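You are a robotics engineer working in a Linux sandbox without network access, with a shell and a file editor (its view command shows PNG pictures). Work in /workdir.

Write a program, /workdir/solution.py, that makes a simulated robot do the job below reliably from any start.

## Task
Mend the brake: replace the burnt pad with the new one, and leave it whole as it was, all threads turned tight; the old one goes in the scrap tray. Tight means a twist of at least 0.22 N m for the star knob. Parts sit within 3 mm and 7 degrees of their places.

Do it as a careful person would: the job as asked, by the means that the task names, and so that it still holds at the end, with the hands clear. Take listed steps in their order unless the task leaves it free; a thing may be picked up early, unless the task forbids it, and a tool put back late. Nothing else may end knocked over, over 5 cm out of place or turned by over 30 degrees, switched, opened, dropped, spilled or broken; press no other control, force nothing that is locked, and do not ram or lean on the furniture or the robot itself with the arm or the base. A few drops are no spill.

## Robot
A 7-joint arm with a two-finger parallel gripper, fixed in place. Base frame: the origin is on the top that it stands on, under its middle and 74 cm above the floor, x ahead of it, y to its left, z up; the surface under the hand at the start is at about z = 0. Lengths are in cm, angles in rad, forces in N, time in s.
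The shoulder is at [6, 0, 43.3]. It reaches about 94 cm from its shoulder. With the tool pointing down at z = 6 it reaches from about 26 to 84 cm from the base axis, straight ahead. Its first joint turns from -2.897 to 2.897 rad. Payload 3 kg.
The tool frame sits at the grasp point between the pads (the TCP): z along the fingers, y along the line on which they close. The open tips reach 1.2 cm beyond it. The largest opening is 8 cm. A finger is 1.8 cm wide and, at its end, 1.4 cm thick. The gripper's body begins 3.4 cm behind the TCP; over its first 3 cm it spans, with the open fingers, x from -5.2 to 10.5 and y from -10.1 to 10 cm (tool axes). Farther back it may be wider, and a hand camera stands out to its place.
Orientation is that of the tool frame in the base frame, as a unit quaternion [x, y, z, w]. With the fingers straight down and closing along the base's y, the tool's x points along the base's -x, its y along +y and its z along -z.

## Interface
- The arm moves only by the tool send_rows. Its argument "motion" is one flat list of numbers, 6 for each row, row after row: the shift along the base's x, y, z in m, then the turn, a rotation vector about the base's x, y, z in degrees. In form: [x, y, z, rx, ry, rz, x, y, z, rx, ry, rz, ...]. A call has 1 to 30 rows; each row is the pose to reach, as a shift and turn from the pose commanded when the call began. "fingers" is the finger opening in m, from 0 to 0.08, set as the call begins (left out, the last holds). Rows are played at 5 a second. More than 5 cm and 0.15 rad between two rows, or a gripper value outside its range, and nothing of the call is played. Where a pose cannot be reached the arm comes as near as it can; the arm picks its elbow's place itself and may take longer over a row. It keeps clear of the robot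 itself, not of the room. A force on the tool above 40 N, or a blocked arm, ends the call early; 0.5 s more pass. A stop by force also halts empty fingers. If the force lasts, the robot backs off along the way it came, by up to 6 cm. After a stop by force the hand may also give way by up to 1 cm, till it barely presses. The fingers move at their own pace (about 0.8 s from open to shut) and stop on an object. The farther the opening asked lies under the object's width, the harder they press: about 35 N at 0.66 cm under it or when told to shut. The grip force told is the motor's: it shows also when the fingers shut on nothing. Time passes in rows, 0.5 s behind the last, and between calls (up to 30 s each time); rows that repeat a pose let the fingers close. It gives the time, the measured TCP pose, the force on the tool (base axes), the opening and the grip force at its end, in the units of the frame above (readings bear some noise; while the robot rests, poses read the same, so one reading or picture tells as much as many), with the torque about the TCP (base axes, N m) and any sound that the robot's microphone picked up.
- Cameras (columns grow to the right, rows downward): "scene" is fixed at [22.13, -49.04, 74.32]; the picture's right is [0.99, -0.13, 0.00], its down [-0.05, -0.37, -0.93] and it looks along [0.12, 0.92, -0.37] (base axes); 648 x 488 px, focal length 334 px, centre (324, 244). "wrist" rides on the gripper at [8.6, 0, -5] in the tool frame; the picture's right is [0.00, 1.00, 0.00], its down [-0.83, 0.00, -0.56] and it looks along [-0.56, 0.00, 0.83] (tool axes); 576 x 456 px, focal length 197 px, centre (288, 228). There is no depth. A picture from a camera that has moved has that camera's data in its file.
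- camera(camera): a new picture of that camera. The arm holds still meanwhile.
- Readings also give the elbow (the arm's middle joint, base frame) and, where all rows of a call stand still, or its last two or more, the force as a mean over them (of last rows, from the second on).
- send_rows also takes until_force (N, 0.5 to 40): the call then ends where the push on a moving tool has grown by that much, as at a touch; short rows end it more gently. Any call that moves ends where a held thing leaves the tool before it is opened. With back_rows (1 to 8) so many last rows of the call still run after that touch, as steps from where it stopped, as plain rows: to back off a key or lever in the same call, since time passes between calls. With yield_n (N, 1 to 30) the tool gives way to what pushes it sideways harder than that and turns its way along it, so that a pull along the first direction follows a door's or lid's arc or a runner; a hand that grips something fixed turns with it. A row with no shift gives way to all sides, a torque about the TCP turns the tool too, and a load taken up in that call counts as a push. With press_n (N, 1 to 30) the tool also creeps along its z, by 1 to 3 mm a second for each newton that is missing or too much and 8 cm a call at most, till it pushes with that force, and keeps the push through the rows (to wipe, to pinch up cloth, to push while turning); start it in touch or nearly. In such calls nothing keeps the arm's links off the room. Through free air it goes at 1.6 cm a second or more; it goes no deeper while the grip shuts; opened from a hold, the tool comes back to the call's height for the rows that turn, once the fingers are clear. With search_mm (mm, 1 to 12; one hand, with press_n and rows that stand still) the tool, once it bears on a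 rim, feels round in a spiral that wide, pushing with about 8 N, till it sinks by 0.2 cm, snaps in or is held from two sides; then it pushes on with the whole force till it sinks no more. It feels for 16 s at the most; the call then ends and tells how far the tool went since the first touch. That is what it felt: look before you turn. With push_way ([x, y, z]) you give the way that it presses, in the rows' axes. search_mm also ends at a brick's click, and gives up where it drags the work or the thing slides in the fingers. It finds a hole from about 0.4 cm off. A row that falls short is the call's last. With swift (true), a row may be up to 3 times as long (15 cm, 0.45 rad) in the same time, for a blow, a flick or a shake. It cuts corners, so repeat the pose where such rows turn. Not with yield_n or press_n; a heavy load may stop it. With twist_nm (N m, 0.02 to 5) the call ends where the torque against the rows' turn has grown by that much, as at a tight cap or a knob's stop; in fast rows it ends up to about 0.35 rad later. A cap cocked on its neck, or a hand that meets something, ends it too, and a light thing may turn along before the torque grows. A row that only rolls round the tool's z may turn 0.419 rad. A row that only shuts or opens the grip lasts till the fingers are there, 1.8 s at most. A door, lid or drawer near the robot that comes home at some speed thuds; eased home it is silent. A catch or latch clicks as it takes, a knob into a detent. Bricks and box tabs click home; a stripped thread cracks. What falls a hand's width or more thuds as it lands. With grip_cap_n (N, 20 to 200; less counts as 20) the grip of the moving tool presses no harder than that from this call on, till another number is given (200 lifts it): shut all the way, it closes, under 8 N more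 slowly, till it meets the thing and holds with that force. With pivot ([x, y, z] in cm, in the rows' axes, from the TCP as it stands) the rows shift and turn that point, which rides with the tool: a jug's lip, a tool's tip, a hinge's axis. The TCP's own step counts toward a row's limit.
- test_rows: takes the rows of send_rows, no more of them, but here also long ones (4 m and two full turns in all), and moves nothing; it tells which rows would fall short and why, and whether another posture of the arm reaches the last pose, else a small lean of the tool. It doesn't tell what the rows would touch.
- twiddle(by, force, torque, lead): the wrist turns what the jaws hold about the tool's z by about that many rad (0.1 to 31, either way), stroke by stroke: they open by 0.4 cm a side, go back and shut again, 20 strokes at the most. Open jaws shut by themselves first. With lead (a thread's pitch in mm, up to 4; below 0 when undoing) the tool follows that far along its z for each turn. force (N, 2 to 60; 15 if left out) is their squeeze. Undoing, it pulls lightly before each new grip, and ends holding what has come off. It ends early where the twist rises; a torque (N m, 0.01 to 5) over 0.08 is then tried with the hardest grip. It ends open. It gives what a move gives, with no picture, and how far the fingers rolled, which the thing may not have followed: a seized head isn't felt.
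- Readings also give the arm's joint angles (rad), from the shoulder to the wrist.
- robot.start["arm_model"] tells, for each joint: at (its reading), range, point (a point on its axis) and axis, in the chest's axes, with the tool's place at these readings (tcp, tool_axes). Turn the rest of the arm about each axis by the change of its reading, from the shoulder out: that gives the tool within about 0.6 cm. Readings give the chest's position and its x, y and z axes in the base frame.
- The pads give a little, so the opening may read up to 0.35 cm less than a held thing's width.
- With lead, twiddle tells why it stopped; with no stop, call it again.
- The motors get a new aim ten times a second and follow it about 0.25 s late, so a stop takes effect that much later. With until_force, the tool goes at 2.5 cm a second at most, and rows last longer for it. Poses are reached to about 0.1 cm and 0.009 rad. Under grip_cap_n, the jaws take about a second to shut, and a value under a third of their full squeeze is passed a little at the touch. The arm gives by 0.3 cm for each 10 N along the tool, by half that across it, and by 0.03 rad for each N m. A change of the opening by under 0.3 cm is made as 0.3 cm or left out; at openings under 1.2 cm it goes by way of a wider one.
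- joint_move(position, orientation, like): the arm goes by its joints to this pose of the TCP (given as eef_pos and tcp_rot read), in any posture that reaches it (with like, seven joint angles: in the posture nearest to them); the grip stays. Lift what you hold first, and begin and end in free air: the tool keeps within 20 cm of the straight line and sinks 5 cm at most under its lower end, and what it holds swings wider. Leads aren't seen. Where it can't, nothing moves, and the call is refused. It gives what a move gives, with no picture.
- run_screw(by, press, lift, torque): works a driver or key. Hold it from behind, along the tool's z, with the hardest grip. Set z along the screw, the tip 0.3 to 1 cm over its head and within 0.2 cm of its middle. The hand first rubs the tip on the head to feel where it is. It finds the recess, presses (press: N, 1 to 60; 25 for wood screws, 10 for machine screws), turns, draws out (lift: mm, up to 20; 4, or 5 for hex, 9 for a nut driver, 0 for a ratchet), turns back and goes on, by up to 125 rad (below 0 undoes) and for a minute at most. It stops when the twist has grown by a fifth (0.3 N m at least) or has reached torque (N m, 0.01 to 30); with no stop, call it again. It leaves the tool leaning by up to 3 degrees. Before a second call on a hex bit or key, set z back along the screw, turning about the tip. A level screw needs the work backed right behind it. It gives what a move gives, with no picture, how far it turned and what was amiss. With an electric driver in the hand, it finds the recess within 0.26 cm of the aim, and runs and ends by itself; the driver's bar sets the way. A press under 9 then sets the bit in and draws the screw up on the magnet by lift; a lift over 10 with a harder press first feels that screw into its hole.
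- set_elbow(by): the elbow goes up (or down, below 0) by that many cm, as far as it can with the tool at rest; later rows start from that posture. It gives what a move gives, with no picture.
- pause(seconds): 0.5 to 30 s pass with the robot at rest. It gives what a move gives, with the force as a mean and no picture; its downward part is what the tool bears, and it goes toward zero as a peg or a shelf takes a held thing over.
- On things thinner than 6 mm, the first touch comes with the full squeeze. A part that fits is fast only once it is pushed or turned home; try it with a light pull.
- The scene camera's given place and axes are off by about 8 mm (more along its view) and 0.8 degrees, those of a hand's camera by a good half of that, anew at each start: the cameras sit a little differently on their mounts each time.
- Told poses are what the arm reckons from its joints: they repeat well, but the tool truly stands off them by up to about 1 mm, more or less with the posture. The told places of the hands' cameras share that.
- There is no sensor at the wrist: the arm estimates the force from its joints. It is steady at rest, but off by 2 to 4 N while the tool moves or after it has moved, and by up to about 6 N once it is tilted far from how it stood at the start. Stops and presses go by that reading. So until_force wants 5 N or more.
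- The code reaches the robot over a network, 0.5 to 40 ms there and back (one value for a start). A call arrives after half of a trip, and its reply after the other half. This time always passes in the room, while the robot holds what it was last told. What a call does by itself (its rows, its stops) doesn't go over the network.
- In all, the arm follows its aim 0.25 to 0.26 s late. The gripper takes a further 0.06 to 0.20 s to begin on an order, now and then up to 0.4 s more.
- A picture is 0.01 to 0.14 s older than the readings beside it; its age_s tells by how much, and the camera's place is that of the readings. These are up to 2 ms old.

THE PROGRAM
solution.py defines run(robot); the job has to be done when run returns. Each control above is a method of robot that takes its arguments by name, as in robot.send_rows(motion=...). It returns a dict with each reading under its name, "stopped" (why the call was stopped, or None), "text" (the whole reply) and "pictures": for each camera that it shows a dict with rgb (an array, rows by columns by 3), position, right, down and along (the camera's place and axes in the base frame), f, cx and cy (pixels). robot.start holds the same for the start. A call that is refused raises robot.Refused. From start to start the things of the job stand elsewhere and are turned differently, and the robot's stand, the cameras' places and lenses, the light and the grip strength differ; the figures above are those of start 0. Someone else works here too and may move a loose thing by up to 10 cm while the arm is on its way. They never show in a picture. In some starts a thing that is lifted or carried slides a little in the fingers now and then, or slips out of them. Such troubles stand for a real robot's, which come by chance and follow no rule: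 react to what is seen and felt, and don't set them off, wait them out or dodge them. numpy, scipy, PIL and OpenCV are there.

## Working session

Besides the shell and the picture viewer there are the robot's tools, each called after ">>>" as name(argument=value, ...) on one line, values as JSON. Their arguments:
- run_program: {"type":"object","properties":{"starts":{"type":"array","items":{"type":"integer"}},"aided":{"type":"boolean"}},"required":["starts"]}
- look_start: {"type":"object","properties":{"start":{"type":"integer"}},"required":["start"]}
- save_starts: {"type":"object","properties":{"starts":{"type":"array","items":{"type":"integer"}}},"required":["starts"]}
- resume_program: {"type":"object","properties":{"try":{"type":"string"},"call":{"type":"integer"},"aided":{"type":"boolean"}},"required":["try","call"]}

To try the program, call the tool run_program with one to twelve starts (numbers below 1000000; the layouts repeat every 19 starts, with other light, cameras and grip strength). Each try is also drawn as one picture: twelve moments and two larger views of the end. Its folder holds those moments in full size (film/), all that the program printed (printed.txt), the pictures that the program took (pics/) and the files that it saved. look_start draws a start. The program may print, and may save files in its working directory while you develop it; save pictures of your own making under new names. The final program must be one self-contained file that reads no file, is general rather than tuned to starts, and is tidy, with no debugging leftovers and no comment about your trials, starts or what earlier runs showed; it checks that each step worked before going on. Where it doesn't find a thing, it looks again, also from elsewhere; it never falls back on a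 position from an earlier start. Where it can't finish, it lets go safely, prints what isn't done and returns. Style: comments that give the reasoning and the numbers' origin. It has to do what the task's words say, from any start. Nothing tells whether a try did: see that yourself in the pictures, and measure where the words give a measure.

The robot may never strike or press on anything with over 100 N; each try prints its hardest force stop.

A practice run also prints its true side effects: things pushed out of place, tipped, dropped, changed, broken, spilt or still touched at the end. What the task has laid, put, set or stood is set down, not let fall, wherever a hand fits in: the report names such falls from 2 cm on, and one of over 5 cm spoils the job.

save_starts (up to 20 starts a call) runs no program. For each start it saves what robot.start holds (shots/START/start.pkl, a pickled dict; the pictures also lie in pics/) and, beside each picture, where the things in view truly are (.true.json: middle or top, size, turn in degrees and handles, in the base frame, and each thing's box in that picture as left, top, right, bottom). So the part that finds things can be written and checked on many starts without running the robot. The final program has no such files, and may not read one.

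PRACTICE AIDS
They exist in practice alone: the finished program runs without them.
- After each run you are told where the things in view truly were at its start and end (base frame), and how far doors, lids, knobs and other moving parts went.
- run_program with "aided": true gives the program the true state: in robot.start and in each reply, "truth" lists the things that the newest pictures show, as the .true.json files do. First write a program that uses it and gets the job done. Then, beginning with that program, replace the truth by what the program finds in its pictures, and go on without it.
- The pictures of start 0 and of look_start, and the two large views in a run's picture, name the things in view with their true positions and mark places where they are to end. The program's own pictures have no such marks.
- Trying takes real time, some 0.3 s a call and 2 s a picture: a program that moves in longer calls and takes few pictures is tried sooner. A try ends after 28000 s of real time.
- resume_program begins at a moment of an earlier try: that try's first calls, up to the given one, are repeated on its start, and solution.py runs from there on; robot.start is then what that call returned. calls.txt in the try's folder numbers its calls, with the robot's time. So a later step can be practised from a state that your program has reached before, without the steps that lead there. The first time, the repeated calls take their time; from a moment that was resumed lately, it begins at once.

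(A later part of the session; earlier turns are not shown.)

```bash
cd /workdir; sed -n 1,430p dev/src/5_job.py
```

```text
# ---------------------------------------------------------------------------------------------
# The job
# ---------------------------------------------------------------------------------------------

# The spindle stands 9.7 cm over the pad, and the hand's body begins 3.4 cm behind the grasp point.
# At this pitch the spindle passes in front of the body while the hand's back still clears the bench.
SLANT = 48 * DEG
LEVEL_CAMERA = 34 * DEG     # at this pitch the camera looks straight down
BUILD_ORDER = [NEW_PAD, HUB, RING, SPRING, KNOB]
THREAD_PITCH = 1.5          # mm
THREAD_START = 12.3         # the knob's underside once it has dropped over the spindle's tip
TIGHT = 0.38                # N m: well over the 0.22 asked for, and under the 0.55 where jaws slip
TRAY_OPENING = 6.3          # just enough to free the pad between the tray's walls
STANDS = 8 * DEG            # a part tilted by less than this stands upright


def grip_stance(shape, pose, yaw, pitch):
    """The stance that takes the part across its axis, with the fingers' lowest corner on it."""
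    drop = 0.9 * abs(np.sin(pitch)) + 1.2 * np.cos(pitch)
    ahead = (0.9 * np.cos(pitch) - 1.2 * abs(np.sin(pitch))) * np.clip(pitch / SLANT, -1, 1)
    if tilt_of(pose) < STANDS:
        point = pose[:3, 3] + (shape.grip + drop) * UP
    else:
        _, low, high = max(shape.slabs, key=lambda slab: slab[0].max())
        point = apply(pose, (low + high) / 2 * UP)
        point[2] = max(point[2], apply(pose, shape.points)[:, 2].min() + 0.15 + drop)
    return np.r_[point - ahead * heading(yaw), yaw, pitch]


def grip_yaws(shape, pose, liked):
    """The yaws at which the jaws meet the part squarely."""
    if np.sin(tilt_of(pose)) > np.sin(STANDS):
        return np.arctan2(pose[1, 2], pose[0, 2]) + np.array([0, np.pi])
    if shape is KNOB:
        return yaw_of(pose) + np.arange(6) * KNOB.period
    return liked + np.arange(24) * 15 * DEG


@dataclass
class Hold:
    """A part in the jaws, and its pose in the tool frame."""
    shape: Shape
    pose: np.ndarray

    @property
    def level_pitch(self):
        """The hand's pitch at which the part stands upright."""
        return np.arctan2(self.pose[0, 2], -self.pose[2, 2])

    def stance(self, xy, z, yaw, pitch):
        """The stance that has the middle of the part's underside over xy, its lowest point at z."""
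        part = hand_poses([0, 0, 0, yaw, pitch]) @ self.pose
        return np.r_[xy[:2] - part[:2, 3], z - apply(part, self.shape.points)[:, 2].min(), yaw, pitch]

    def lowest(self, hand):
        return apply(hand @ self.pose, self.shape.points)[:, 2].min()


class Job:
    def __init__(self, robot):
        self.arm, self.bench = Arm(robot), Bench()
        self.hold = None        # what is in the jaws
        self.lost = {}          # shape -> where it was last, for parts that have to be searched for
        self.work_yaw = None    # the hand's yaw at the spindle
        self.sound = 0          # how many parts of the stack, from below, are known to be right
        self.scrapped = False
        self.chosen, self.failed = [], []   # the stances of this step, and of steps that went wrong

    # ----- choosing and reaching stances -----

    def risk(self, stances, opening, skip=None, hold=None):
        """The cost of each stance for the hand, and for the part in it."""
        poses = hand_poses(stances)
        points = np.vstack([HAND_BODY, finger_points(opening)]
                           + ([apply(hold.pose, hold.shape.points[::3])] if hold else []))
        points = np.float32(points @ poses[:, :3, :3].swapaxes(1, 2) + poses[:, None, :3, 3])
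        lowest = points[:, :len(HAND_BODY), 2].min(1)
        return self.bench.risk(points, skip) + shortfall(lowest, 0.7) + BARRED * (lowest < 0.3)

    def strain(self, stances):
        """The cost of each stance for the arm: joints near their stops, the wrist near things."""
        margin, balls = self.arm.postures(stances)
        return (4 * shortfall(margin, 0.6) + BARRED * (margin < 0.03)
                + self.bench.risk(balls, thickness=WRIST_RADIUS))

    def rank(self, options, dislike, opening, skip=None, hold=None):
        """The cost of each option, which is a short list of stances to be taken in turn."""
        options = np.array(options)
        cost = dislike + sum(self.risk(s, opening, skip, hold) for s in options.swapaxes(0, 1))
        best = np.argsort(cost)[:300]
        total = np.full(len(cost), BARRED)
        total[best] = cost[best] + np.max([self.strain(s) for s in options[best].swapaxes(0, 1)], 0)
        return total

    def choose(self, options, dislike, opening, skip=None, hold=None):
        """The cheapest option that the arm confirms it can follow; what has failed before costs extra."""
        ends = np.array(options)[:, -1]
        for stance in self.failed:
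            alike = (np.linalg.norm((ends - stance)[:, :3], axis=1) < 3) & (abs(wrap(ends - stance)[:, 3]) < 0.3)
            dislike = dislike + 0.7 * alike
        cost = self.rank(options, dislike, opening, skip, hold)
        self.arm.lift_elbow()
        for k in np.argsort(cost)[:15]:
            legs = [between(a, b) for a, b in zip(options[k], options[k][1:])]
            if cost[k] < BARRED and self.route(options[k][0], legs) is not None:
                self.chosen.append(ends[k])
                return k
        raise Trouble("there is no clear stance within reach")

    def best_way(self, goal, ramps):
        """The way to the goal that is clear, low and short.

        A carried part is best kept low and over free bench: should it slip, it can be taken again.
        """
        start = self.arm.stance
        least, best = max(start[2], goal[2]), (np.inf,)
        for bulge in (0, -6, 6, -12):
            across = np.vstack([start, between(start, goal, 2.0, False, bulge)])
            if bulge and not 28 < gap(across[len(across) // 2], SHOULDER) < 66:
                continue
            detour = 0.03 * abs(bulge) + (self.bench.crowding(across, 3.0).mean() if self.hold else 0)
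            for z in np.arange(least, max(least, 36.0) + 0.1, 2.0):
                cost = detour + (0.1 if self.hold else 0.03) * z
                if cost < best[0]:
                    rows = (way(start, goal, z, bulge, ramps) if ramps
                            else np.array([at_height(stance, z) for stance in across]))
                    cost += self.risk(rows, self.arm.opening, hold=self.hold).max()
                if cost < best[0]:
                    cost += self.bench.risk(self.arm.postures(rows)[1], thickness=WRIST_RADIUS).max()
                    best = min(best, (cost, z, bulge))
        return None if ramps and best[0] >= BARRED else way(start, goal, *best[1:], ramps)

    def route(self, goal, onward=()):
        """Rows to the goal, or None. Close to its own body the arm cannot go straight up, but by a ramp."""
        for ramps in (False, True):
            path = self.best_way(goal, ramps)
            if path is not None and self.arm.can_follow(np.vstack([path, *onward])):
                return path
        return None

    def travel(self, goal):
        path = self.route(goal)
        if path is None:
            raise Trouble("there is no clear way")
        self.arm.follow(path)

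    def look_from(self, point, yaw, pitch):
        """A picture with the camera at about this point, and the hand's yaw as near as may be."""
        turns = np.arange(-165, 181, 15) * DEG
        camera = [(hand_poses([0, 0, 0, yaw + t, pitch]) @ self.arm.mount)[:3, 3] for t in turns]
        options = [[np.r_[point - offset, yaw + t, pitch]] for t, offset in zip(turns, camera)]
        self.travel(options[self.choose(options, abs(turns), self.arm.opening, hold=self.hold)][0])
        return self.arm.look()

    def overviews(self, points, height):
        """Pictures from above those of the points that the camera can be brought over."""
        for point in points:
            angle, radius = bearing(np.asarray(point)), np.clip(gap(point, SHOULDER), 34, 64)
            eye = np.r_[SHOULDER, height] + radius * heading(angle)
            try:
                yield self.look_from(eye, angle + 75 * DEG, LEVEL_CAMERA)
            except Trouble:
                continue

    # ----- finding things -----

    def find_brake(self):
        """Look outward from high up, first ahead of the hand, then to both sides."""
        self.arm.try_rows(at_height(self.arm.stance, max(self.arm.stance[2], 36)))
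        first = np.clip(bearing(self.arm.stance), -80 * DEG, 80 * DEG)  # farther back is the mast
        for angle in np.clip(first + np.array([0, 50, -50, 100, -100, 150, -150]) * DEG, -2.4, 2.4):
            lookout = np.r_[np.r_[SHOULDER, 44] + 40 * heading(angle), angle, 0]
            if self.arm.try_joints(lookout) or self.arm.try_rows(lookout):
                quality, pose = self.arm.look().scan(PLATE)
                if quality > 0.15:      # the brake scores 0.25 and more, its drawings under 0.1
                    return pose
        raise Trouble("the brake was not found")

    def survey(self):
        """Calibrate the camera, place the brake, the tray and the new pad, and map the bench."""
        rough = self.find_brake()[:3, 3]
        views = []
        # Views that differ in yaw, pitch and height tell the camera's six errors apart. All keep
        # the hand above the leaflet, whose place is not known yet.
        for spin, pitch, height in ((-90, 30, 49), (0, 0, 37), (90, 30, 49), (165, 0, 37), (60, 45, 42)):
            yaw = bearing(rough) + spin * DEG
            eye = rough + height * UP - (0 if pitch else 8) * heading(yaw)
            views.append(self.look_from(eye, yaw, pitch * DEG))
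        self.arm.mount_error, agreeing = calibrate(views)
        quality, plate = max((view.scan(PLATE) for view in views), key=lambda find: find[0])
        if agreeing < 40 or quality < 0.25:
            raise Trouble("the views of the brake do not agree")
        self.bench.plate = fit(views, PLATE, plate, RESTING)[0]
        self.bench.tray = self.look_for(TRAY, views)
        self.bench.loose[NEW_PAD] = self.look_for(NEW_PAD, views)
        self.bench.map(views)

    def around(self, point, distance):
        return [point + distance * heading(bearing(point) + k * 90 * DEG) for k in (1, 3, 2, 0)]

    def look_for(self, shape, views):
        """The pose of the tray or the new pad. Views from round the brake are added till it shows."""
        brake = self.bench.plate[:3, 3]
        more = self.overviews(self.around(brake, 25), 48)
        while True:
            if shape is TRAY:   # it scores 0.25 when half hidden; nothing else passes 0.1
                finds = [find for find in (view.scan(TRAY) for view in views) if find[0] > 0.2]
            else:
                self.bench.map(views)
                finds = self.sightings(shape, views, brake)
            if finds:
                return max(finds, key=lambda find: find[0])[1]
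            view = next(more, None)
            if view is None:
                raise Trouble(f"the {shape.name} was not found")
            views.append(view)

    def sightings(self, shape, views, near):
        """Where the views show the part on the bench, apart from other things; the likeliest first."""
        others = [pose[:3, 3] for other, pose in self.bench.loose.items() if other is not shape]
        others.append(self.bench.plate[:3, 3])
        finds = [(quality - 0.004 * gap(pose[:3, 3], near), pose)
                 for view in views for quality, pose in view.find(shape, self.bench.floor)
                 if quality > 0.2 and self.bench.room_at(pose[:3, 3]) > -shape.radius - 1
                 and all(gap(apply(pose, shape.middle), other) > 2.2 for other in others)]
        return sorted(finds, key=lambda find: -find[0])

    def inspect(self, shape, point):
        """Settle a part's pose from two close views: one alone cannot tell how it lies."""
        for height in (20, 27):
            try:
                views = [self.look_from(np.r_[point[:2], height], self.arm.stance[3], LEVEL_CAMERA)]
                break
            except Trouble:
                views = []
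        views = views or list(self.overviews([point], 32))
        if not views:
            return False
        middle = self.arm.stance
        options = [[middle + np.r_[7 * heading(middle[3] + side * 90 * DEG), 0, 0]] for side in (1, -1, 0)]
        self.travel(options[self.choose(options, np.array([0, 0, 1.0]), self.arm.opening)][0])
        views.append(self.arm.look())
        best, most = None, 0.55
        for _, guess in self.sightings(shape, views, point):
            if gap(guess[:3, 3], point) < 6:
                # A pose that rests flat is believed unless a leaning one fits clearly better.
                for freedom, doubt in ((RESTING, 0.0), (LEANING, 0.1)):
                    pose, support = fit(views, shape, guess, freedom)
                    if support - doubt > most and apply(pose, shape.points)[:, 2].min() > -0.2:
                        best, most = pose, support - doubt
        if best is not None:
            self.bench.loose[shape] = best
        return best is not None

    def search(self, shape):
        """Find a part that fell or was moved: on the bench near its last place, then farther off."""
        last = self.lost[shape]
        self.arm.set_jaws(8)
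        tried = []
        for view in self.overviews([last] + self.around(last, 14) + self.around(last, 28), 40):
            for _, pose in self.sightings(shape, [view], last):
                if all(gap(pose[:3, 3], other) > 4 for other in tried):
                    tried.append(pose[:3, 3])
                    if self.inspect(shape, pose[:3, 3]):
                        del self.lost[shape]
                        return
        raise Trouble(f"the {shape.name} was not found")

    def retrieve(self, shape):
        """Get a lost part back. One that fell over the spindle has most likely slid down it."""
        stack, level = self.bench.stack, [part.seat for part in BUILD_ORDER].index(shape.seat)
        if gap(self.lost[shape], self.bench.plate[:3, 3]) < 2.5 and level == len(stack):
            stack.append(shape)
            try:
                self.take_off(shape)
                return
            except Trouble:
                if shape not in stack:      # it was there, and the trouble came later
                    raise
                stack.remove(shape)
                self.recover()
        self.search(shape)

    def watch(self, view, but=None):
        """Follow parts that someone has moved, so that the hand keeps clear of them."""
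        for shape, pose in list(self.bench.loose.items()):
            share = view.shows(shape, pose)
            if shape is not but and share is not None and share < 0.4:
                for _, new in self.sightings(shape, [view], pose[:3, 3])[:1]:
                    if gap(new[:3, 3], pose[:3, 3]) < 12:
                        self.bench.loose[shape] = new

    def refit_plate(self, view):
        """Place the brake as seen from the present posture, which cancels the arm's own errors."""
        pose, support = fit([view], PLATE, self.bench.plate, RESTING * 0.2, reaches=(5, 3, 2))
        if support < 0.4 or gap(pose[:3, 3], self.bench.plate[:3, 3]) > 0.6:
            raise Trouble("the brake's plate does not show clearly")
        self.bench.plate = pose

    def refit_hold(self, view):
        """Measure how the part sits in the jaws now, as it may have slid. True if it showed clearly."""
        shape, hand = self.hold.shape, self.arm.pose
        pose, support = fit([view], shape, hand @ self.hold.pose, IN_HAND, self.arm.stance[3], (16, 8, 4, 2))
        if support > 0.5:
            self.hold.pose = np.linalg.inv(hand) @ pose
        return support > 0.5

    # ----- taking and setting down -----

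    def close_on(self, shape, pose):
        self.arm.set_jaws(0)
        if self.arm.empty or (tilt_of(pose) < STANDS and abs(self.arm.opening - shape.width) > 0.6):
            self.arm.set_jaws(2 * shape.radius + 2)
            raise Trouble(f"the jaws missed the {shape.name}")
        self.hold = Hold(shape, np.linalg.inv(self.arm.pose) @ pose)
        self.hold.pose[1, 3] -= apply(self.hold.pose, shape.middle)[1]      # the jaws centre it
        self.lost.pop(shape, None)

    def let_go(self, by=1.5):
        """Open the jaws, lift the hand off the part, and return where the part was left."""
        pose, self.hold = self.arm.pose @ self.hold.pose, None
        self.arm.set_jaws(self.arm.opening + by)
        self.arm.go(raised(self.arm.stance, 5), 1.5)
        return pose

    def lower(self, stance, beyond=0.5, slow=0.5, force=Arm.TOUCH):
        """Lower the hand to the stance, or that far `beyond` it, till it lands; returns how early it did.

        Only the last stretch, where the landing is due, is `slow`. Before it, `force` is put up with.
        """
        if self.arm.stance[2] < stance[2] + slow + 0.1 or self.arm.feel(raised(stance, slow), 0.4, force):
            end = raised(stance, -beyond)
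            if self.arm.feel(end, 0.12) and self.arm.stance[2] > end[2] + 0.15:
                self.arm.feel(end, 0.12)    # over such short rows the arm sometimes stays behind
        return self.arm.stance[2] - stance[2]

    def grip_options(self, shape, pitches):
        """Ways to take a loose part, as (hover, grip), and how much each is disliked."""
        pose = self.bench.loose[shape]
        grips = np.array([grip_stance(shape, pose, yaw, pitch)
                          for pitch in pitches for yaw in grip_yaws(shape, pose, self.work_yaw)])
        change = grips[:, 3] - self.work_yaw
        dislike = 0.3 * np.sqrt(abs(wrap(change)))
        if shape is NEW_PAD:    # its square hole should meet the drive with the hand near the work yaw
            dislike += abs(wrap(change - yaw_of(pose) + yaw_of(self.bench.plate), shape.period))
        return np.stack([raised(grips, 5), grips], 1), dislike

    def pick(self, shape, options, dislike):
        """Take a loose part, looking at it from just above and again before the jaws close."""
        opening = min(2 * shape.radius + 2, 8)
        hover, grip = options[self.choose(options, dislike, opening, shape)]
        self.arm.set_jaws(opening)
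        self.travel(hover)
        view = self.arm.look()
        self.watch(view, shape)
        pose = self.confirm(shape, view, 1.0)
        yaw = min(grip_yaws(shape, pose, grip[3]), key=lambda yaw: abs(wrap(yaw - grip[3])))
        grip = grip_stance(shape, pose, yaw, grip[4])
        if self.risk(grip[None], opening, shape)[0] >= BARRED or abs(wrap(yaw - hover[3])) > 15 * DEG:
            raise Trouble(f"the {shape.name} needs another grip")
        self.arm.go(raised(grip, min(shape.height + 1, 4)))
        if self.lower(grip, beyond=0) > 0.3:
            self.lose(shape)
            raise Trouble(f"the hand met something on its way to the {shape.name}")
        self.confirm(shape, self.arm.look(), 0.4, 0.2)     # in the hand's shadow, fewer edges show
        try:
            self.close_on(shape, pose)
        except Trouble:
            self.lose(shape)
            raise
        del self.bench.loose[shape]
        self.arm.go(raised(self.arm.stance, 5), 1.5)

    def confirm(self, shape, view, leeway, least=0.45):
        """Refit a loose part where it is believed to be; if it is not there, it counts as lost."""
        believed = self.bench.loose[shape]
        pose, support = fit([view], shape, believed, RESTING)
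        if shape.period:
            pose, support = fit([view], shape, view.spin(shape, pose), RESTING, reaches=(5, 3, 2))
        if (view.shows(shape, pose) or 0) > 0.9:    # its colour fills the outline: fewer edges will do
            least = min(least, 0.25)
        if support < least or gap(pose[:3, 3], believed[:3, 3]) > leeway:
            self.lose(shape)
            raise Trouble(f"the {shape.name} is not where it was")
        self.bench.loose[shape] = pose
        return pose

    def lose(self, shape):
        self.lost[shape] = self.bench.loose.pop(shape)[:3, 3]

    def parking(self):
        """A stance that stands the held part on bare bench near the brake, as upright as may be."""
        hold, brake = self.hold, self.bench.plate[:3, 3]
        spots = np.array([brake + radius * heading(angle) for radius in np.arange(14, 36, 3)
                          for angle in np.arange(0, 2 * np.pi, 3 / radius)])
        reach = np.hypot(*(spots[:, :2] - SHOULDER).T)
        cost = (2 * self.bench.crowding(spots, hold.shape.radius) + ((reach - 50) / 16) ** 2
                + 0.025 * sum(np.hypot(*(spots - end)[:, :2].T) for end in (brake, self.arm.pose[:3, 3])))
        level = hold.level_pitch
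        toppled = not -25 * DEG < level < SLANT + 4 * DEG
        pitches = np.array([-35, -28, -20, 45, 52, 58]) * DEG if toppled else [level]
        pitches = sorted(pitches, key=lambda pitch: abs(wrap(pitch - level)))[:3]
        options, dislike = [], []
        for k in np.argsort(cost)[:20 if toppled else 60]:
            for change in np.arange(-150, 181, 30) * DEG:
                for pitch in pitches:
                    stance = hold.stance(spots[k], 0, self.arm.stance[3] + change, pitch)
                    options.append([raised(stance, 5), stance])
                    dislike.append(cost[k] + 0.6 * np.sqrt(abs(change)) + 8 * abs(wrap(pitch - level)))
        return options[self.choose(options, np.array(dislike), self.arm.opening + 1.5, hold=hold)][1]

    def park(self):
        """Stand the held part on the bench."""
        shape = self.hold.shape
        for _ in range(3):
            stance = self.parking()
            self.travel(raised(stance, 6))
            view = self.arm.look()
            self.watch(view)
            if self.risk(stance[None], self.arm.opening + 1.5, hold=self.hold)[0] < BARRED:
                break
        doubt = 0.5 if self.refit_hold(view) else 1.5
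        stance = raised(stance, -self.hold.lowest(hand_poses(stance)))
        if self.lower(stance, slow=doubt) > doubt:
            self.bench.block(stance)
            raise Trouble(f"the {shape.name} landed on something")
        pose = self.let_go()
        self.bench.loose[shape] = upright(pose[:2, 3], 0, yaw_of(pose))
        if tilt_of(pose) > 2 * STANDS:
```

```bash
cd /workdir; sed -n 431,840p dev/src/5_job.py; cat dev/wrap.py
```

```text
            self.lose(shape)    # it settles by itself, and has to be looked at anew
        else:
            self.confirm(shape, self.arm.look(), 1.0)

    def fetch(self, shape, pitch):
        """Take a loose part, upright, at this pitch. True if that was done.

        A part that has toppled, or lies where that grip has no room, is instead moved to a better
        place, turned toward upright as far as the hand can turn it.
        """
        pose = self.bench.loose[shape]
        if tilt_of(pose) < STANDS:
            options, dislike = self.grip_options(shape, [pitch])
            cramped = self.rank(options, dislike, min(2 * shape.radius + 2, 8), shape).min()
            if cramped < 6:
                self.pick(shape, options, dislike)
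                return True
            options, dislike = self.grip_options(shape, np.array([0, -20, 25, 48]) * DEG)
        else:
            options, dislike = self.grip_options(shape, np.array([-28, -20, -10, 0, 15, 30, 40, 50]) * DEG)
            for k, (_, grip) in enumerate(options):
                level = Hold(shape, np.linalg.inv(hand_poses(grip)) @ pose).level_pitch
                left = 0 if -25 * DEG < level < 52 * DEG else abs(wrap(level - np.array([-25, 52]) * DEG)).min()
                dislike[k] += 8 * left
        self.pick(shape, options, dislike)
        self.park()
        return False

    # ----- work at the spindle -----

    def beside_spindle(self, stance, shift):
        return stance + np.r_[shift * heading(stance[3]), 0, 0]

    def choose_work_yaw(self):
        """One yaw for all slanted grips: parts that are carried without turning keep their own."""
        yaws = bearing(self.bench.plate[:3, 3]) + np.arange(-120, 200, 10) * DEG
        grips = [grip_stance(OLD_PAD, self.bench.seat(OLD_PAD), yaw, SLANT) for yaw in yaws]
        options = [[self.beside_spindle(at_height(grip, 18), 11), at_height(grip, 18), grip] for grip in grips]
        cost = self.rank(options, 0.2 * abs(twist(np.array(grips)) - 60 * DEG), 8, OLD_PAD)
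        self.work_yaw = yaws[np.argmin(cost)]

    def knob_on_spindle(self, views):
        """The knob's pose, from a view down the spindle and one from the side; it may be screwed on or not."""
        finds = []
        for z in (KNOB.seat, THREAD_START):
            pose = upright(self.bench.plate[:2, 3], z, 0)
            for _ in range(2):
                pose, support = fit(views, KNOB, views[0].spin(KNOB, pose), ON_SPINDLE)
            finds.append((support, pose))
        support, pose = max(finds, key=lambda find: find[0])
        if support < 0.5:
            raise Trouble("the knob does not show on the spindle")
        return upright(self.bench.plate[:2, 3], pose[2, 3], yaw_of(pose))

    def gives_to_pull(self):
        """Grip and pull lightly. True if the thing came along; otherwise the hand goes back."""
        self.arm.set_jaws(0)
        stance = self.arm.stance
        if self.arm.feel(raised(stance, 1.0), 0.12, force=10):
            return True
        self.arm.go(stance, 0.3)
        return False

    def unscrew(self):
        """Turn the knob off its thread and lift it."""
        seat, yaw = self.bench.seat(KNOB), bearing(self.bench.plate[:3, 3]) + MID_TWIST
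        self.arm.set_jaws(KNOB.width + 2)
        views = [self.look_from(seat[:3, 3] + 13 * UP, yaw, 0)]
        self.refit_plate(views[0])
        views.append(self.look_from(seat[:3, 3] + 11 * UP - 8.6 * heading(yaw), yaw, 0))
        pose = self.knob_on_spindle(views)
        yaw = min(grip_yaws(KNOB, pose, yaw), key=lambda other: abs(wrap(other - yaw)))
        grip = grip_stance(KNOB, pose, yaw, 0)
        self.arm.go(raised(grip, 3))
        if not self.arm.feel(grip, 0.4):
            raise Trouble("the hand met the knob")
        # At the thread's end the knob stops turning, and a light pull takes it off.
        left = (THREAD_START - pose[2, 3]) * 10 / THREAD_PITCH * 2 * np.pi
        for _ in range(8):      # six turns free it, and a call makes about two
            if left < 10 and self.gives_to_pull():
                break
            left -= abs(self.arm.twiddle(by=-20, force=25, lead=-THREAD_PITCH))
            if "come off" in self.arm.stopped:
                break
            if self.arm.stopped:
                left = 0
        else:
            raise Trouble("the knob does not come off")
        self.bench.stack.remove(KNOB)
        self.lost.pop(KNOB, None)
        self.hold = Hold(KNOB, np.linalg.inv(self.arm.pose)
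                         @ upright(self.arm.stance, self.arm.stance[2] - 1.2 - KNOB.grip, self.arm.stance[3]))
        self.arm.set_jaws(0)
        self.arm.go(raised(self.arm.stance, 2.5), 0.6)
        self.arm.unwind()
        self.hold.pose = np.linalg.inv(self.arm.pose) @ self.arm.look().spin(KNOB, self.arm.pose @ self.hold.pose)

    def slide_off(self, shape):
        """Lift the top part up and off the spindle."""
        opening = min(shape.width + 2.2, 8)
        yaws = self.work_yaw + np.arange(24) * 15 * DEG
        grips = np.array([grip_stance(shape, self.bench.seat(shape), yaw, SLANT) for yaw in yaws])
        options = [[at_height(grip, 16), grip] for grip in grips]
        hover, grip = options[self.choose(options, np.sqrt(abs(wrap(yaws - self.work_yaw))), opening, shape)]
        self.arm.set_jaws(8)
        self.travel(hover)
        view = self.arm.look()
        self.refit_plate(view)
        self.watch(view)
        self.arm.set_jaws(opening)
        grip = grip_stance(shape, self.bench.seat(shape), grip[3], SLANT)
        self.arm.go(at_height(grip, 15))
        if self.lower(grip, beyond=0) > 0.3:
            raise Trouble(f"the hand met something on its way to the {shape.name}")
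        self.close_on(shape, self.bench.seat(shape))
        self.bench.stack.remove(shape)
        self.lift_clear()

    def lift_clear(self):
        """Raise the held part straight up till it is clear of the spindle's tip; if it sticks, leave it."""
        start, shape = self.arm.stance, self.hold.shape
        rise = SPINDLE_TOP + 1.2 - self.hold.lowest(self.arm.pose)
        stages = ((min(rise, 0.8), 0.12), (rise, 0.4))
        if rise > 0 and not all(self.arm.feel(raised(start, by), step, force=20) for by, step in stages):
            self.bench.stack.append(shape)
            self.let_go()
            raise Trouble(f"the {shape.name} sticks on the spindle")

    def take_off(self, shape):
        if shape is KNOB:
            self.unscrew()
        else:
            self.slide_off(shape)
        self.park()

    def over_spindle(self, z, yaw):
        """The stance that has the held part upright on the spindle's axis, its underside at z."""
        level = self.hold.level_pitch
        usual = 0 if self.hold.shape is KNOB else SLANT
        if abs(level - usual) > 7 * DEG:
            raise Trouble(f"the {self.hold.shape.name} has tilted in the jaws")
        # A tilt of up to 2.5 degrees is within the measurement's error, and within the parts' play.
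        return self.hold.stance(self.bench.plate[:3, 3], z, yaw, level if abs(level - usual) > 2.5 * DEG else usual)

    def squared(self, yaw):
        """The hand's yaw next to this one at which a held pad's square hole lines up with the drive."""
        if self.hold.shape is not NEW_PAD:
            return yaw
        pad = hand_poses([0, 0, 0, yaw, SLANT]) @ self.hold.pose
        return yaw + wrap(yaw_of(self.bench.plate) - yaw_of(pad), NEW_PAD.period)

    def thread(self):
        """Bring the held part down the spindle: the knob to its thread, the others to their seats."""
        shape = self.hold.shape
        seat = THREAD_START if shape is KNOB else shape.seat
        liked = bearing(self.bench.plate[:3, 3]) + MID_TWIST if shape is KNOB else self.work_yaw
        # The pad fits four ways; the knob must leave the last joint room for its first turn.
        turns = {NEW_PAD: range(0, 360, 90), KNOB: range(-60, 121, 15)}.get(shape, range(0, 360, 15))
        yaws = np.array([self.squared(liked + degrees * DEG) for degrees in turns])
        # Held off to the side, the part shows against bare bench, and the whole plate shows beyond it.
        options = [[self.beside_spindle(self.over_spindle(SPINDLE_TOP + 1.5, yaw), 11),
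                    self.over_spindle(SPINDLE_TOP + 1.5, yaw), self.over_spindle(seat, yaw)] for yaw in yaws]
        self.bench.stack.append(shape)
        try:
            cost = 0.5 * np.sqrt(abs(wrap(yaws - liked)))
            aside = options[self.choose(options, cost, shape.width + 1.5, shape)][0]
        finally:
            self.bench.stack.remove(shape)
        # The square hole has 5 degrees of play either way, and is measured to about 3.
        for wiggle in np.array([0, 3, -3, 0]) * DEG:
            self.travel(aside)
            view = self.arm.look()
            self.refit_plate(view)
            if not self.refit_hold(view):
                raise Trouble(f"the {shape.name} does not show clearly in the hand")
            self.arm.go(self.over_spindle(SPINDLE_TOP + 1.2, self.squared(aside[3])), 2.0)
            if self.slide_down(seat, self.squared(aside[3]) + wiggle):
                if shape is not KNOB or self.start_thread():
                    return
            self.lift_clear()
        self.sound = max(0, self.sound - 1)     # the part beneath may be what is in its way
        raise Trouble(f"the {shape.name} does not go down the spindle")

    def slide_down(self, seat, yaw):
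        """Lower the held part over the spindle's tip, feeling round where it catches. True if it got down."""
        goal = self.over_spindle(seat, yaw)
        tip = raised(goal, SPINDLE_TOP - seat)
        # What could hold it up is 0.4 cm (the tip, for the knob) or 0.6 cm (the drive) above its seat.
        tolerance = 0.17 if self.hold.shape is KNOB else 0.3
        # Each of these slow stages takes out the tracking error that the one before has left.
        heights = (0.7, 0.3) if self.hold.shape is KNOB else (0.7, 0.3, -0.7)
        entered = all(self.arm.feel(raised(tip, height), 0.12) for height in heights)
        for _ in range(4):
            # On the spindle a part may rub a little.
            if entered and self.lower(goal, slow=1.3, force=15) < tolerance:
                return True
            caught = self.arm.stance[2]
            self.arm.feel_round()
            if self.arm.stance[2] < goal[2] + tolerance:
                return True
            if self.arm.stance[2] > caught - 0.15:
                break
            goal[:2], entered = self.arm.stance[:2], True
        return False

    def start_thread(self):
        """Press the knob on and give it a quarter turn. True if the thread then holds it.

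        Only then may the jaws open: a knob that merely sits on the spindle's tip would topple.
        The thread takes within about 30 degrees.
        """
        self.arm.roll(-100 * DEG, press_n=8, push_way=[0, 0, -1])
        return not self.gives_to_pull()

    def put_on(self, shape):
        if not self.fetch(shape, 0 if shape is KNOB else SLANT):
            return
        self.thread()
        if shape is KNOB:
            self.hold = None
            self.bench.stack.append(KNOB)
            self.tighten()
        else:
            self.bench.stack.append(shape)
            pose = self.let_go()
            self.arm.go(at_height(self.arm.stance, 16))
            if (self.arm.look().shows(shape, upright(self.bench.plate[:2, 3], shape.seat, yaw_of(pose))) or 0) < 0.4:
                self.bench.stack.remove(shape)
                self.lost[shape] = pose[:3, 3]
                raise Trouble(f"the {shape.name} does not show on its seat")
        self.sound += 1

    def draw_tight(self):
        """Turn the knob on in steps of 2 degrees till its twist is measured. True if it was.

        The twist grows by about 0.025 N m a degree. Single readings scatter by 0.15 N m while the
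        jaws grip, so several are averaged, against the reading after the same step with open jaws.
        """
        self.arm.nudge(2)
        idle = self.arm.nudge(-2)
        self.arm.set_jaws(0)
        twists = []
        for _ in range(15):
            twists.append(self.arm.nudge(-2) - idle)
            if len(twists) >= 4 and np.mean(twists[-4:]) > TIGHT:
                return True
        return np.mean(twists[-8:]) > 0.3       # weak jaws slip a little short of the aim

    def tighten(self):
        """Screw the knob down till it resists, then draw it tight."""
        for _ in range(6):      # six turns bring it down, and a call makes two and a half
            self.arm.twiddle(by=20, force=20, lead=THREAD_PITCH, torque=TIGHT)
            if self.arm.empty:
                self.bench.stack.remove(KNOB)
                self.lost[KNOB] = self.bench.plate[:3, 3]
                raise Trouble("the jaws lost the knob")
            if self.arm.stopped and self.draw_tight():
                break
        else:
            raise Trouble("the knob does not come tight")
        self.arm.set_jaws(KNOB.width + 2)
        self.arm.go(raised(self.arm.stance, 4), 1.5)
        self.arm.unwind()
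        # On a whole stack with every part seated, the knob ends at the height where it began.
        side = self.arm.look()
        above = self.look_from(self.bench.seat(KNOB)[:3, 3] + 13 * UP, self.arm.stance[3], 0)
        if abs(self.knob_on_spindle([above, side])[2, 3] - KNOB.seat) > 0.3:
            raise Trouble("the knob is not down on the spring")

    # ----- the scrap tray -----

    def tray_options(self, hold, short):
        """Ways to bring a held pad this far short of the tray's floor, as (hover, let go)."""
        tray = self.bench.tray
        spots = apply(tray, [[x, y, 0] for x in np.linspace(-3, 3, 11) for y in np.linspace(-1.5, 1.5, 5)])
        stances = np.array([hold.stance((0, 0), TRAY_FLOOR + short, yaw_of(tray) + yaw, hold.level_pitch)
                            for yaw in np.arange(0, 360, 10) * DEG])
        stances = (stances[:, None] + np.pad(spots, ((0, 0), (0, 2)))).reshape(-1, 5)
        return np.stack([raised(stances, 9), stances], 1)

    def tray_plan(self, holds):
        """The best of these holds for the tray, and how far short of its floor the pad is let go.

        That is zero wherever the hand fits in; it does not where the tray is under the robot's stand.
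        """
        for short in (0.0, 0.8, 1.5):
            costs = [self.rank(self.tray_options(hold, short), 0.0, TRAY_OPENING, hold=hold).min() for hold in holds]
            if min(costs) < 7:
                break
        return holds[int(np.argmin(costs))], short

    def scrap(self):
        """Lay the burnt pad in the tray, taking it from the bench at the pitch that suits the tray.

        At the spindle's slant the hand would land on the tray's rim before the pad is down.
        """
        if self.bench.in_tray(OLD_PAD):
            self.scrapped = True
            return
        grips = [grip_stance(OLD_PAD, np.eye(4), 0, pitch * DEG) for pitch in (-20, 20, 30, 40)]
        best, _ = self.tray_plan([Hold(OLD_PAD, np.linalg.inv(hand_poses(grip))) for grip in grips])
        if not self.fetch(OLD_PAD, best.level_pitch):
            return
        for _ in range(3):
            _, short = self.tray_plan([self.hold])
            options = self.tray_options(self.hold, short)
            hover, stance = options[self.choose(options, 0.0, TRAY_OPENING, hold=self.hold)]
            self.travel(hover)
            view = self.arm.look()
            self.refit_hold(view)
            believed = self.bench.tray
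            self.bench.tray, support = fit([view], TRAY, believed, RESTING)
            if support < 0.4:
                self.bench.tray = believed
                self.bench.tray = self.look_for(TRAY, list(self.overviews([believed[:3, 3]], 40)))
            elif gap(self.bench.tray[:3, 3], believed[:3, 3]) < 0.5:
                break
        else:
            raise Trouble("the scrap tray does not show clearly")
        spot = apply(self.bench.tray @ np.linalg.inv(believed), (hand_poses(stance) @ self.hold.pose)[:3, 3])
        stance = self.hold.stance(spot, TRAY_FLOOR + short, stance[3], stance[4])
        self.arm.go(raised(stance, 4))
        if self.lower(stance) > 0.4:
            raise Trouble("the burnt pad does not reach the tray's floor")
        pose = self.let_go(TRAY_OPENING - self.arm.opening)
        self.bench.loose[OLD_PAD] = upright(pose[:2, 3], TRAY_FLOOR, yaw_of(pose))
        self.confirm(OLD_PAD, self.arm.look(), 1.5, 0.25)
        self.scrapped = self.bench.in_tray(OLD_PAD)

    # ----- the whole job -----

    def step(self):
        """Do the next thing that is not done yet."""
        stack, self.chosen = self.bench.stack, []
        if self.work_yaw is None:
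            self.survey()
            self.choose_work_yaw()
        elif self.hold:
            self.park()
        elif self.lost:
            self.retrieve(next(iter(self.lost)))
        elif len(stack) > self.sound:
            self.take_off(stack[-1])
        elif not self.scrapped:
            self.scrap()
        else:
            self.put_on(BUILD_ORDER[len(stack)])

    def recover(self):
        """After a trouble: note what has left the jaws, and get the hand up into free air."""
        self.arm.read(self.arm.robot.pause(seconds=1.5))
        if self.hold and self.arm.empty:
            self.lost[self.hold.shape], self.hold = (self.arm.pose @ self.hold.pose)[:3, 3], None
        else:
            self.failed += self.chosen
        at_spindle = self.bench.plate is not None and gap(self.arm.stance, self.bench.plate[:3, 3]) < 3
        if not self.hold:
            self.arm.set_jaws(8 if self.arm.empty else self.arm.opening + 1)
        elif at_spindle:
            self.lift_clear()
        free = 16 if gap(self.arm.stance, SHOULDER) > 28 else 10    # less headroom close to the body
        self.arm.go(at_height(self.arm.stance, max(self.arm.stance[2], free)), 1.5)
        if at_spindle and abs(self.arm.stance[4]) < 0.1:            # at the knob, perhaps wound up
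            self.arm.unwind()

    def withdraw(self):
        """Set down whatever is still in the jaws, and leave the hand well above the work."""
        if self.hold:
            stance = self.parking()
            self.travel(raised(stance, 6))
            self.lower(stance, slow=3.0)
            self.let_go()
        self.arm.go(at_height(self.arm.stance, max(self.arm.stance[2], 25)))

    def undone(self):
        if OLD_PAD in self.bench.stack:
            return ["the burnt pad is still on the brake"]
        return (["the burnt pad is not in the scrap tray"] * (not self.scrapped)
                + [f"the {part.name} is not fitted" for part in BUILD_ORDER[self.sound:]])


def run(robot):
    job = Job(robot)

    def attempt(action):
        try:
            action()
            return True
        except (Trouble, robot.Refused, ValueError) as trouble:     # ValueError: nothing to fit
            print("Setback:", trouble)
            return False

    failures = 0            # in a row
    for _ in range(120):    # an untroubled job takes twelve steps
        if not job.undone() or failures == 5:
            break
        failures = 0 if attempt(job.step) else failures + 1
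        if failures:
            attempt(job.recover)
    attempt(job.withdraw)
    print("Not done: " + "; ".join(job.undone()) if job.undone() else "The brake is mended.")

# ---- development logging ----
import time as _time
_LOG=open('log.txt','w')
def _log(*a): print(*a,file=_LOG,flush=True)
np.set_printoptions(precision=2,suppress=True,linewidth=200)
_N=[0]; _TR={}
def _f(p,sh=None): return '%s y%.1f t%.1f'%(apply(p,sh.middle) if sh else p[:3,3],yaw_of(p)/DEG,tilt_of(p)/DEG)
def _st(s): return '%s tw%.0f yaw%.0f p%.0f'%(s[:3],twist(s)/DEG,wrap(s[3])/DEG,s[4]/DEG)
_NAMES={'star knob':'star knob','spring':'yellow spring','thrust ring':'brass thrust ring','hub':'brake hub','burnt pad':'burnt pad','new pad':'new pad','scrap tray':'scrap tray','brake':'-'}
_KNOWN={'time','eef_pos','tcp_rot','contact_force','mean force','wrist_torque','gripper_width','gripper_force','joint angles','elbow','chest position','chest axes',"joints allow a turn about the tool's z of",'fingers rolled','the tool went since the first touch','stopped',''}
class _R:
    def __init__(s,r): s._r=r; s.start=r.start; s.Refused=r.Refused
    def __getattr__(s,n):
        def f(**k):
            _N[0]+=1
            r=getattr(s._r,n)(**k)
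            for l in r['text'].split('\n'):
                if l.split(':')[0] not in _KNOWN and not l.startswith(('taken','stopped','out of reach','strokes')) and n!='test_rows': _log('   #%d NOTE'%_N[0],l[:150])
            if n=='camera':
                _TR.clear()
                for t in r.get('truth',[]):
                    if 'centre' in t:_TR[t['name']]=t
                _log('   #%d pic'%_N[0])
            elif n=='test_rows':
                if 'would fall short' in r:_log('   #%d test'%_N[0],r['would fall short'][:150])
            elif n!='send_rows' or r['stopped'] or 'press_n' in k or 'until_force' in k or 'fingers' in k:
                _log('   #%d %s t%.0f'%(_N[0],n,r['time']),r['eef_pos'],'F',r['contact_force'],'w',r['gripper_width'],r['gripper_force'],r.get('fingers rolled',''),(r['stopped'] or '')[:70], np.array(r['joint angles']) if ('fingers' in k and not k['fingers']) or n in('twiddle','set_elbow','joint_move') else '')
            return r
        return f
def _trace(cls,name,show=None):
    g=getattr(cls,name)
    def f(self,*a,**k):
        if not show:_log(name,*[x.name for x in a if isinstance(x,Shape)])
        r=g(self,*a,**k)
        if show:
            try:_log('  ',name,show(self,r,*a))
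            except Exception as e:_log('LOGERR',name,e)
        return r
    setattr(cls,name,f)
for _n in 'survey start_thread retrieve withdraw search inspect pick park unscrew slide_off thread tighten scrap recover'.split(): _trace(Job,_n)
def _tt(sh):
    t=_TR.get(_NAMES[sh.name]); return ' TRUE %s y%s t%s'%(t['centre'],t['yaw'],t['tilt']) if t else ''
_trace(Job,'refit_hold',lambda s,r,v:'%s %s in-tool %s lp %.1f'%(s.hold.shape.name,_f(s.arm.pose@s.hold.pose,s.hold.shape),s.hold.pose[:3,3],s.hold.level_pitch/DEG)+' s%.2f'%_S[0]+_tt(s.hold.shape))
_trace(Job,'refit_plate',lambda s,r,v:_f(s.bench.plate)+' s%.2f'%_S[0])
_trace(Job,'confirm',lambda s,r,sh,*a:sh.name+' '+_f(r,sh)+' s%.2f'%_S[0]+_tt(sh))
_trace(Job,'inspect',lambda s,r,sh,*a:(_f(s.bench.loose[sh],sh) if r else 'none')+_tt(sh))
_trace(Job,'lower',lambda s,r,*a:'%.2f'%r)
_trace(Job,'survey',lambda s,r:'%s plate %s tray %s %s'%(s.arm.mount_error*[1,1,1,57,57,57],_f(s.bench.plate),_f(s.bench.tray),[_f(p) for p in s.bench.loose.values()]))
_C=[None]; _S=[0]
_rank=Job.rank
def _rk(self,*a,**k): _C[0]=_rank(self,*a,**k); return _C[0]
Job.rank=_rk
_trace(Job,'choose',lambda s,r,o,*a,**k:'%s cost %.2f (best %.2f) via z%.0f'%(_st(np.array(o[r][-1])),_C[0][r],_C[0].min(),_Z[0]))
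_fit=fit
def fit(*a,**k):
    r=_fit(*a,**k); _S[0]=r[1]
    import sys as _sys,pickle as _pk
    _FITS.append(dict(by=_sys._getframe(1).f_code.co_name,views=[(v.n,v.opening,v.error) for v in a[0]],shape=a[1].name,args=a[2:],kw=k,pose=r[0],support=r[1],truth=a[0][-1].truth.get(_NAMES[a[1].name])))
    _pk.dump(_FITS,open('fits.pkl','wb'))
    return r
_FITS=[]
_look=Arm.look
def _lk(self):
    v=_look(self); v.n=_N[0]; v.opening=self.opening; v.error=self.mount_error; v.truth=dict(_TR); return v
Arm.look=_lk
_route=Job.route
def _rt(self,*a):
    r=_route(self,*a); _Z[0]=r[:,2].max() if r is not None else -1; return r
_Z=[0]; Job.route=_rt
_trace(Arm,'nudge',lambda s,r,d:'%s %.2f w%.2f'%(d,r,s.opening))
_ti=Trouble.__init__
def _tinit(self,*a): _ti(self,*a); _log('TROUBLE',*a,'(last support %.2f)'%_S[0])
Trouble.__init__=_tinit
_run=run; _print=print
def print(*a,**k):
    if k or not str(a[0]).startswith('Setback'): _print(*a,**k)
def run(robot):
    t=_time.process_time(); _run(_R(robot)); _log('END cpu %.0f'%(_time.process_time()-t))
```

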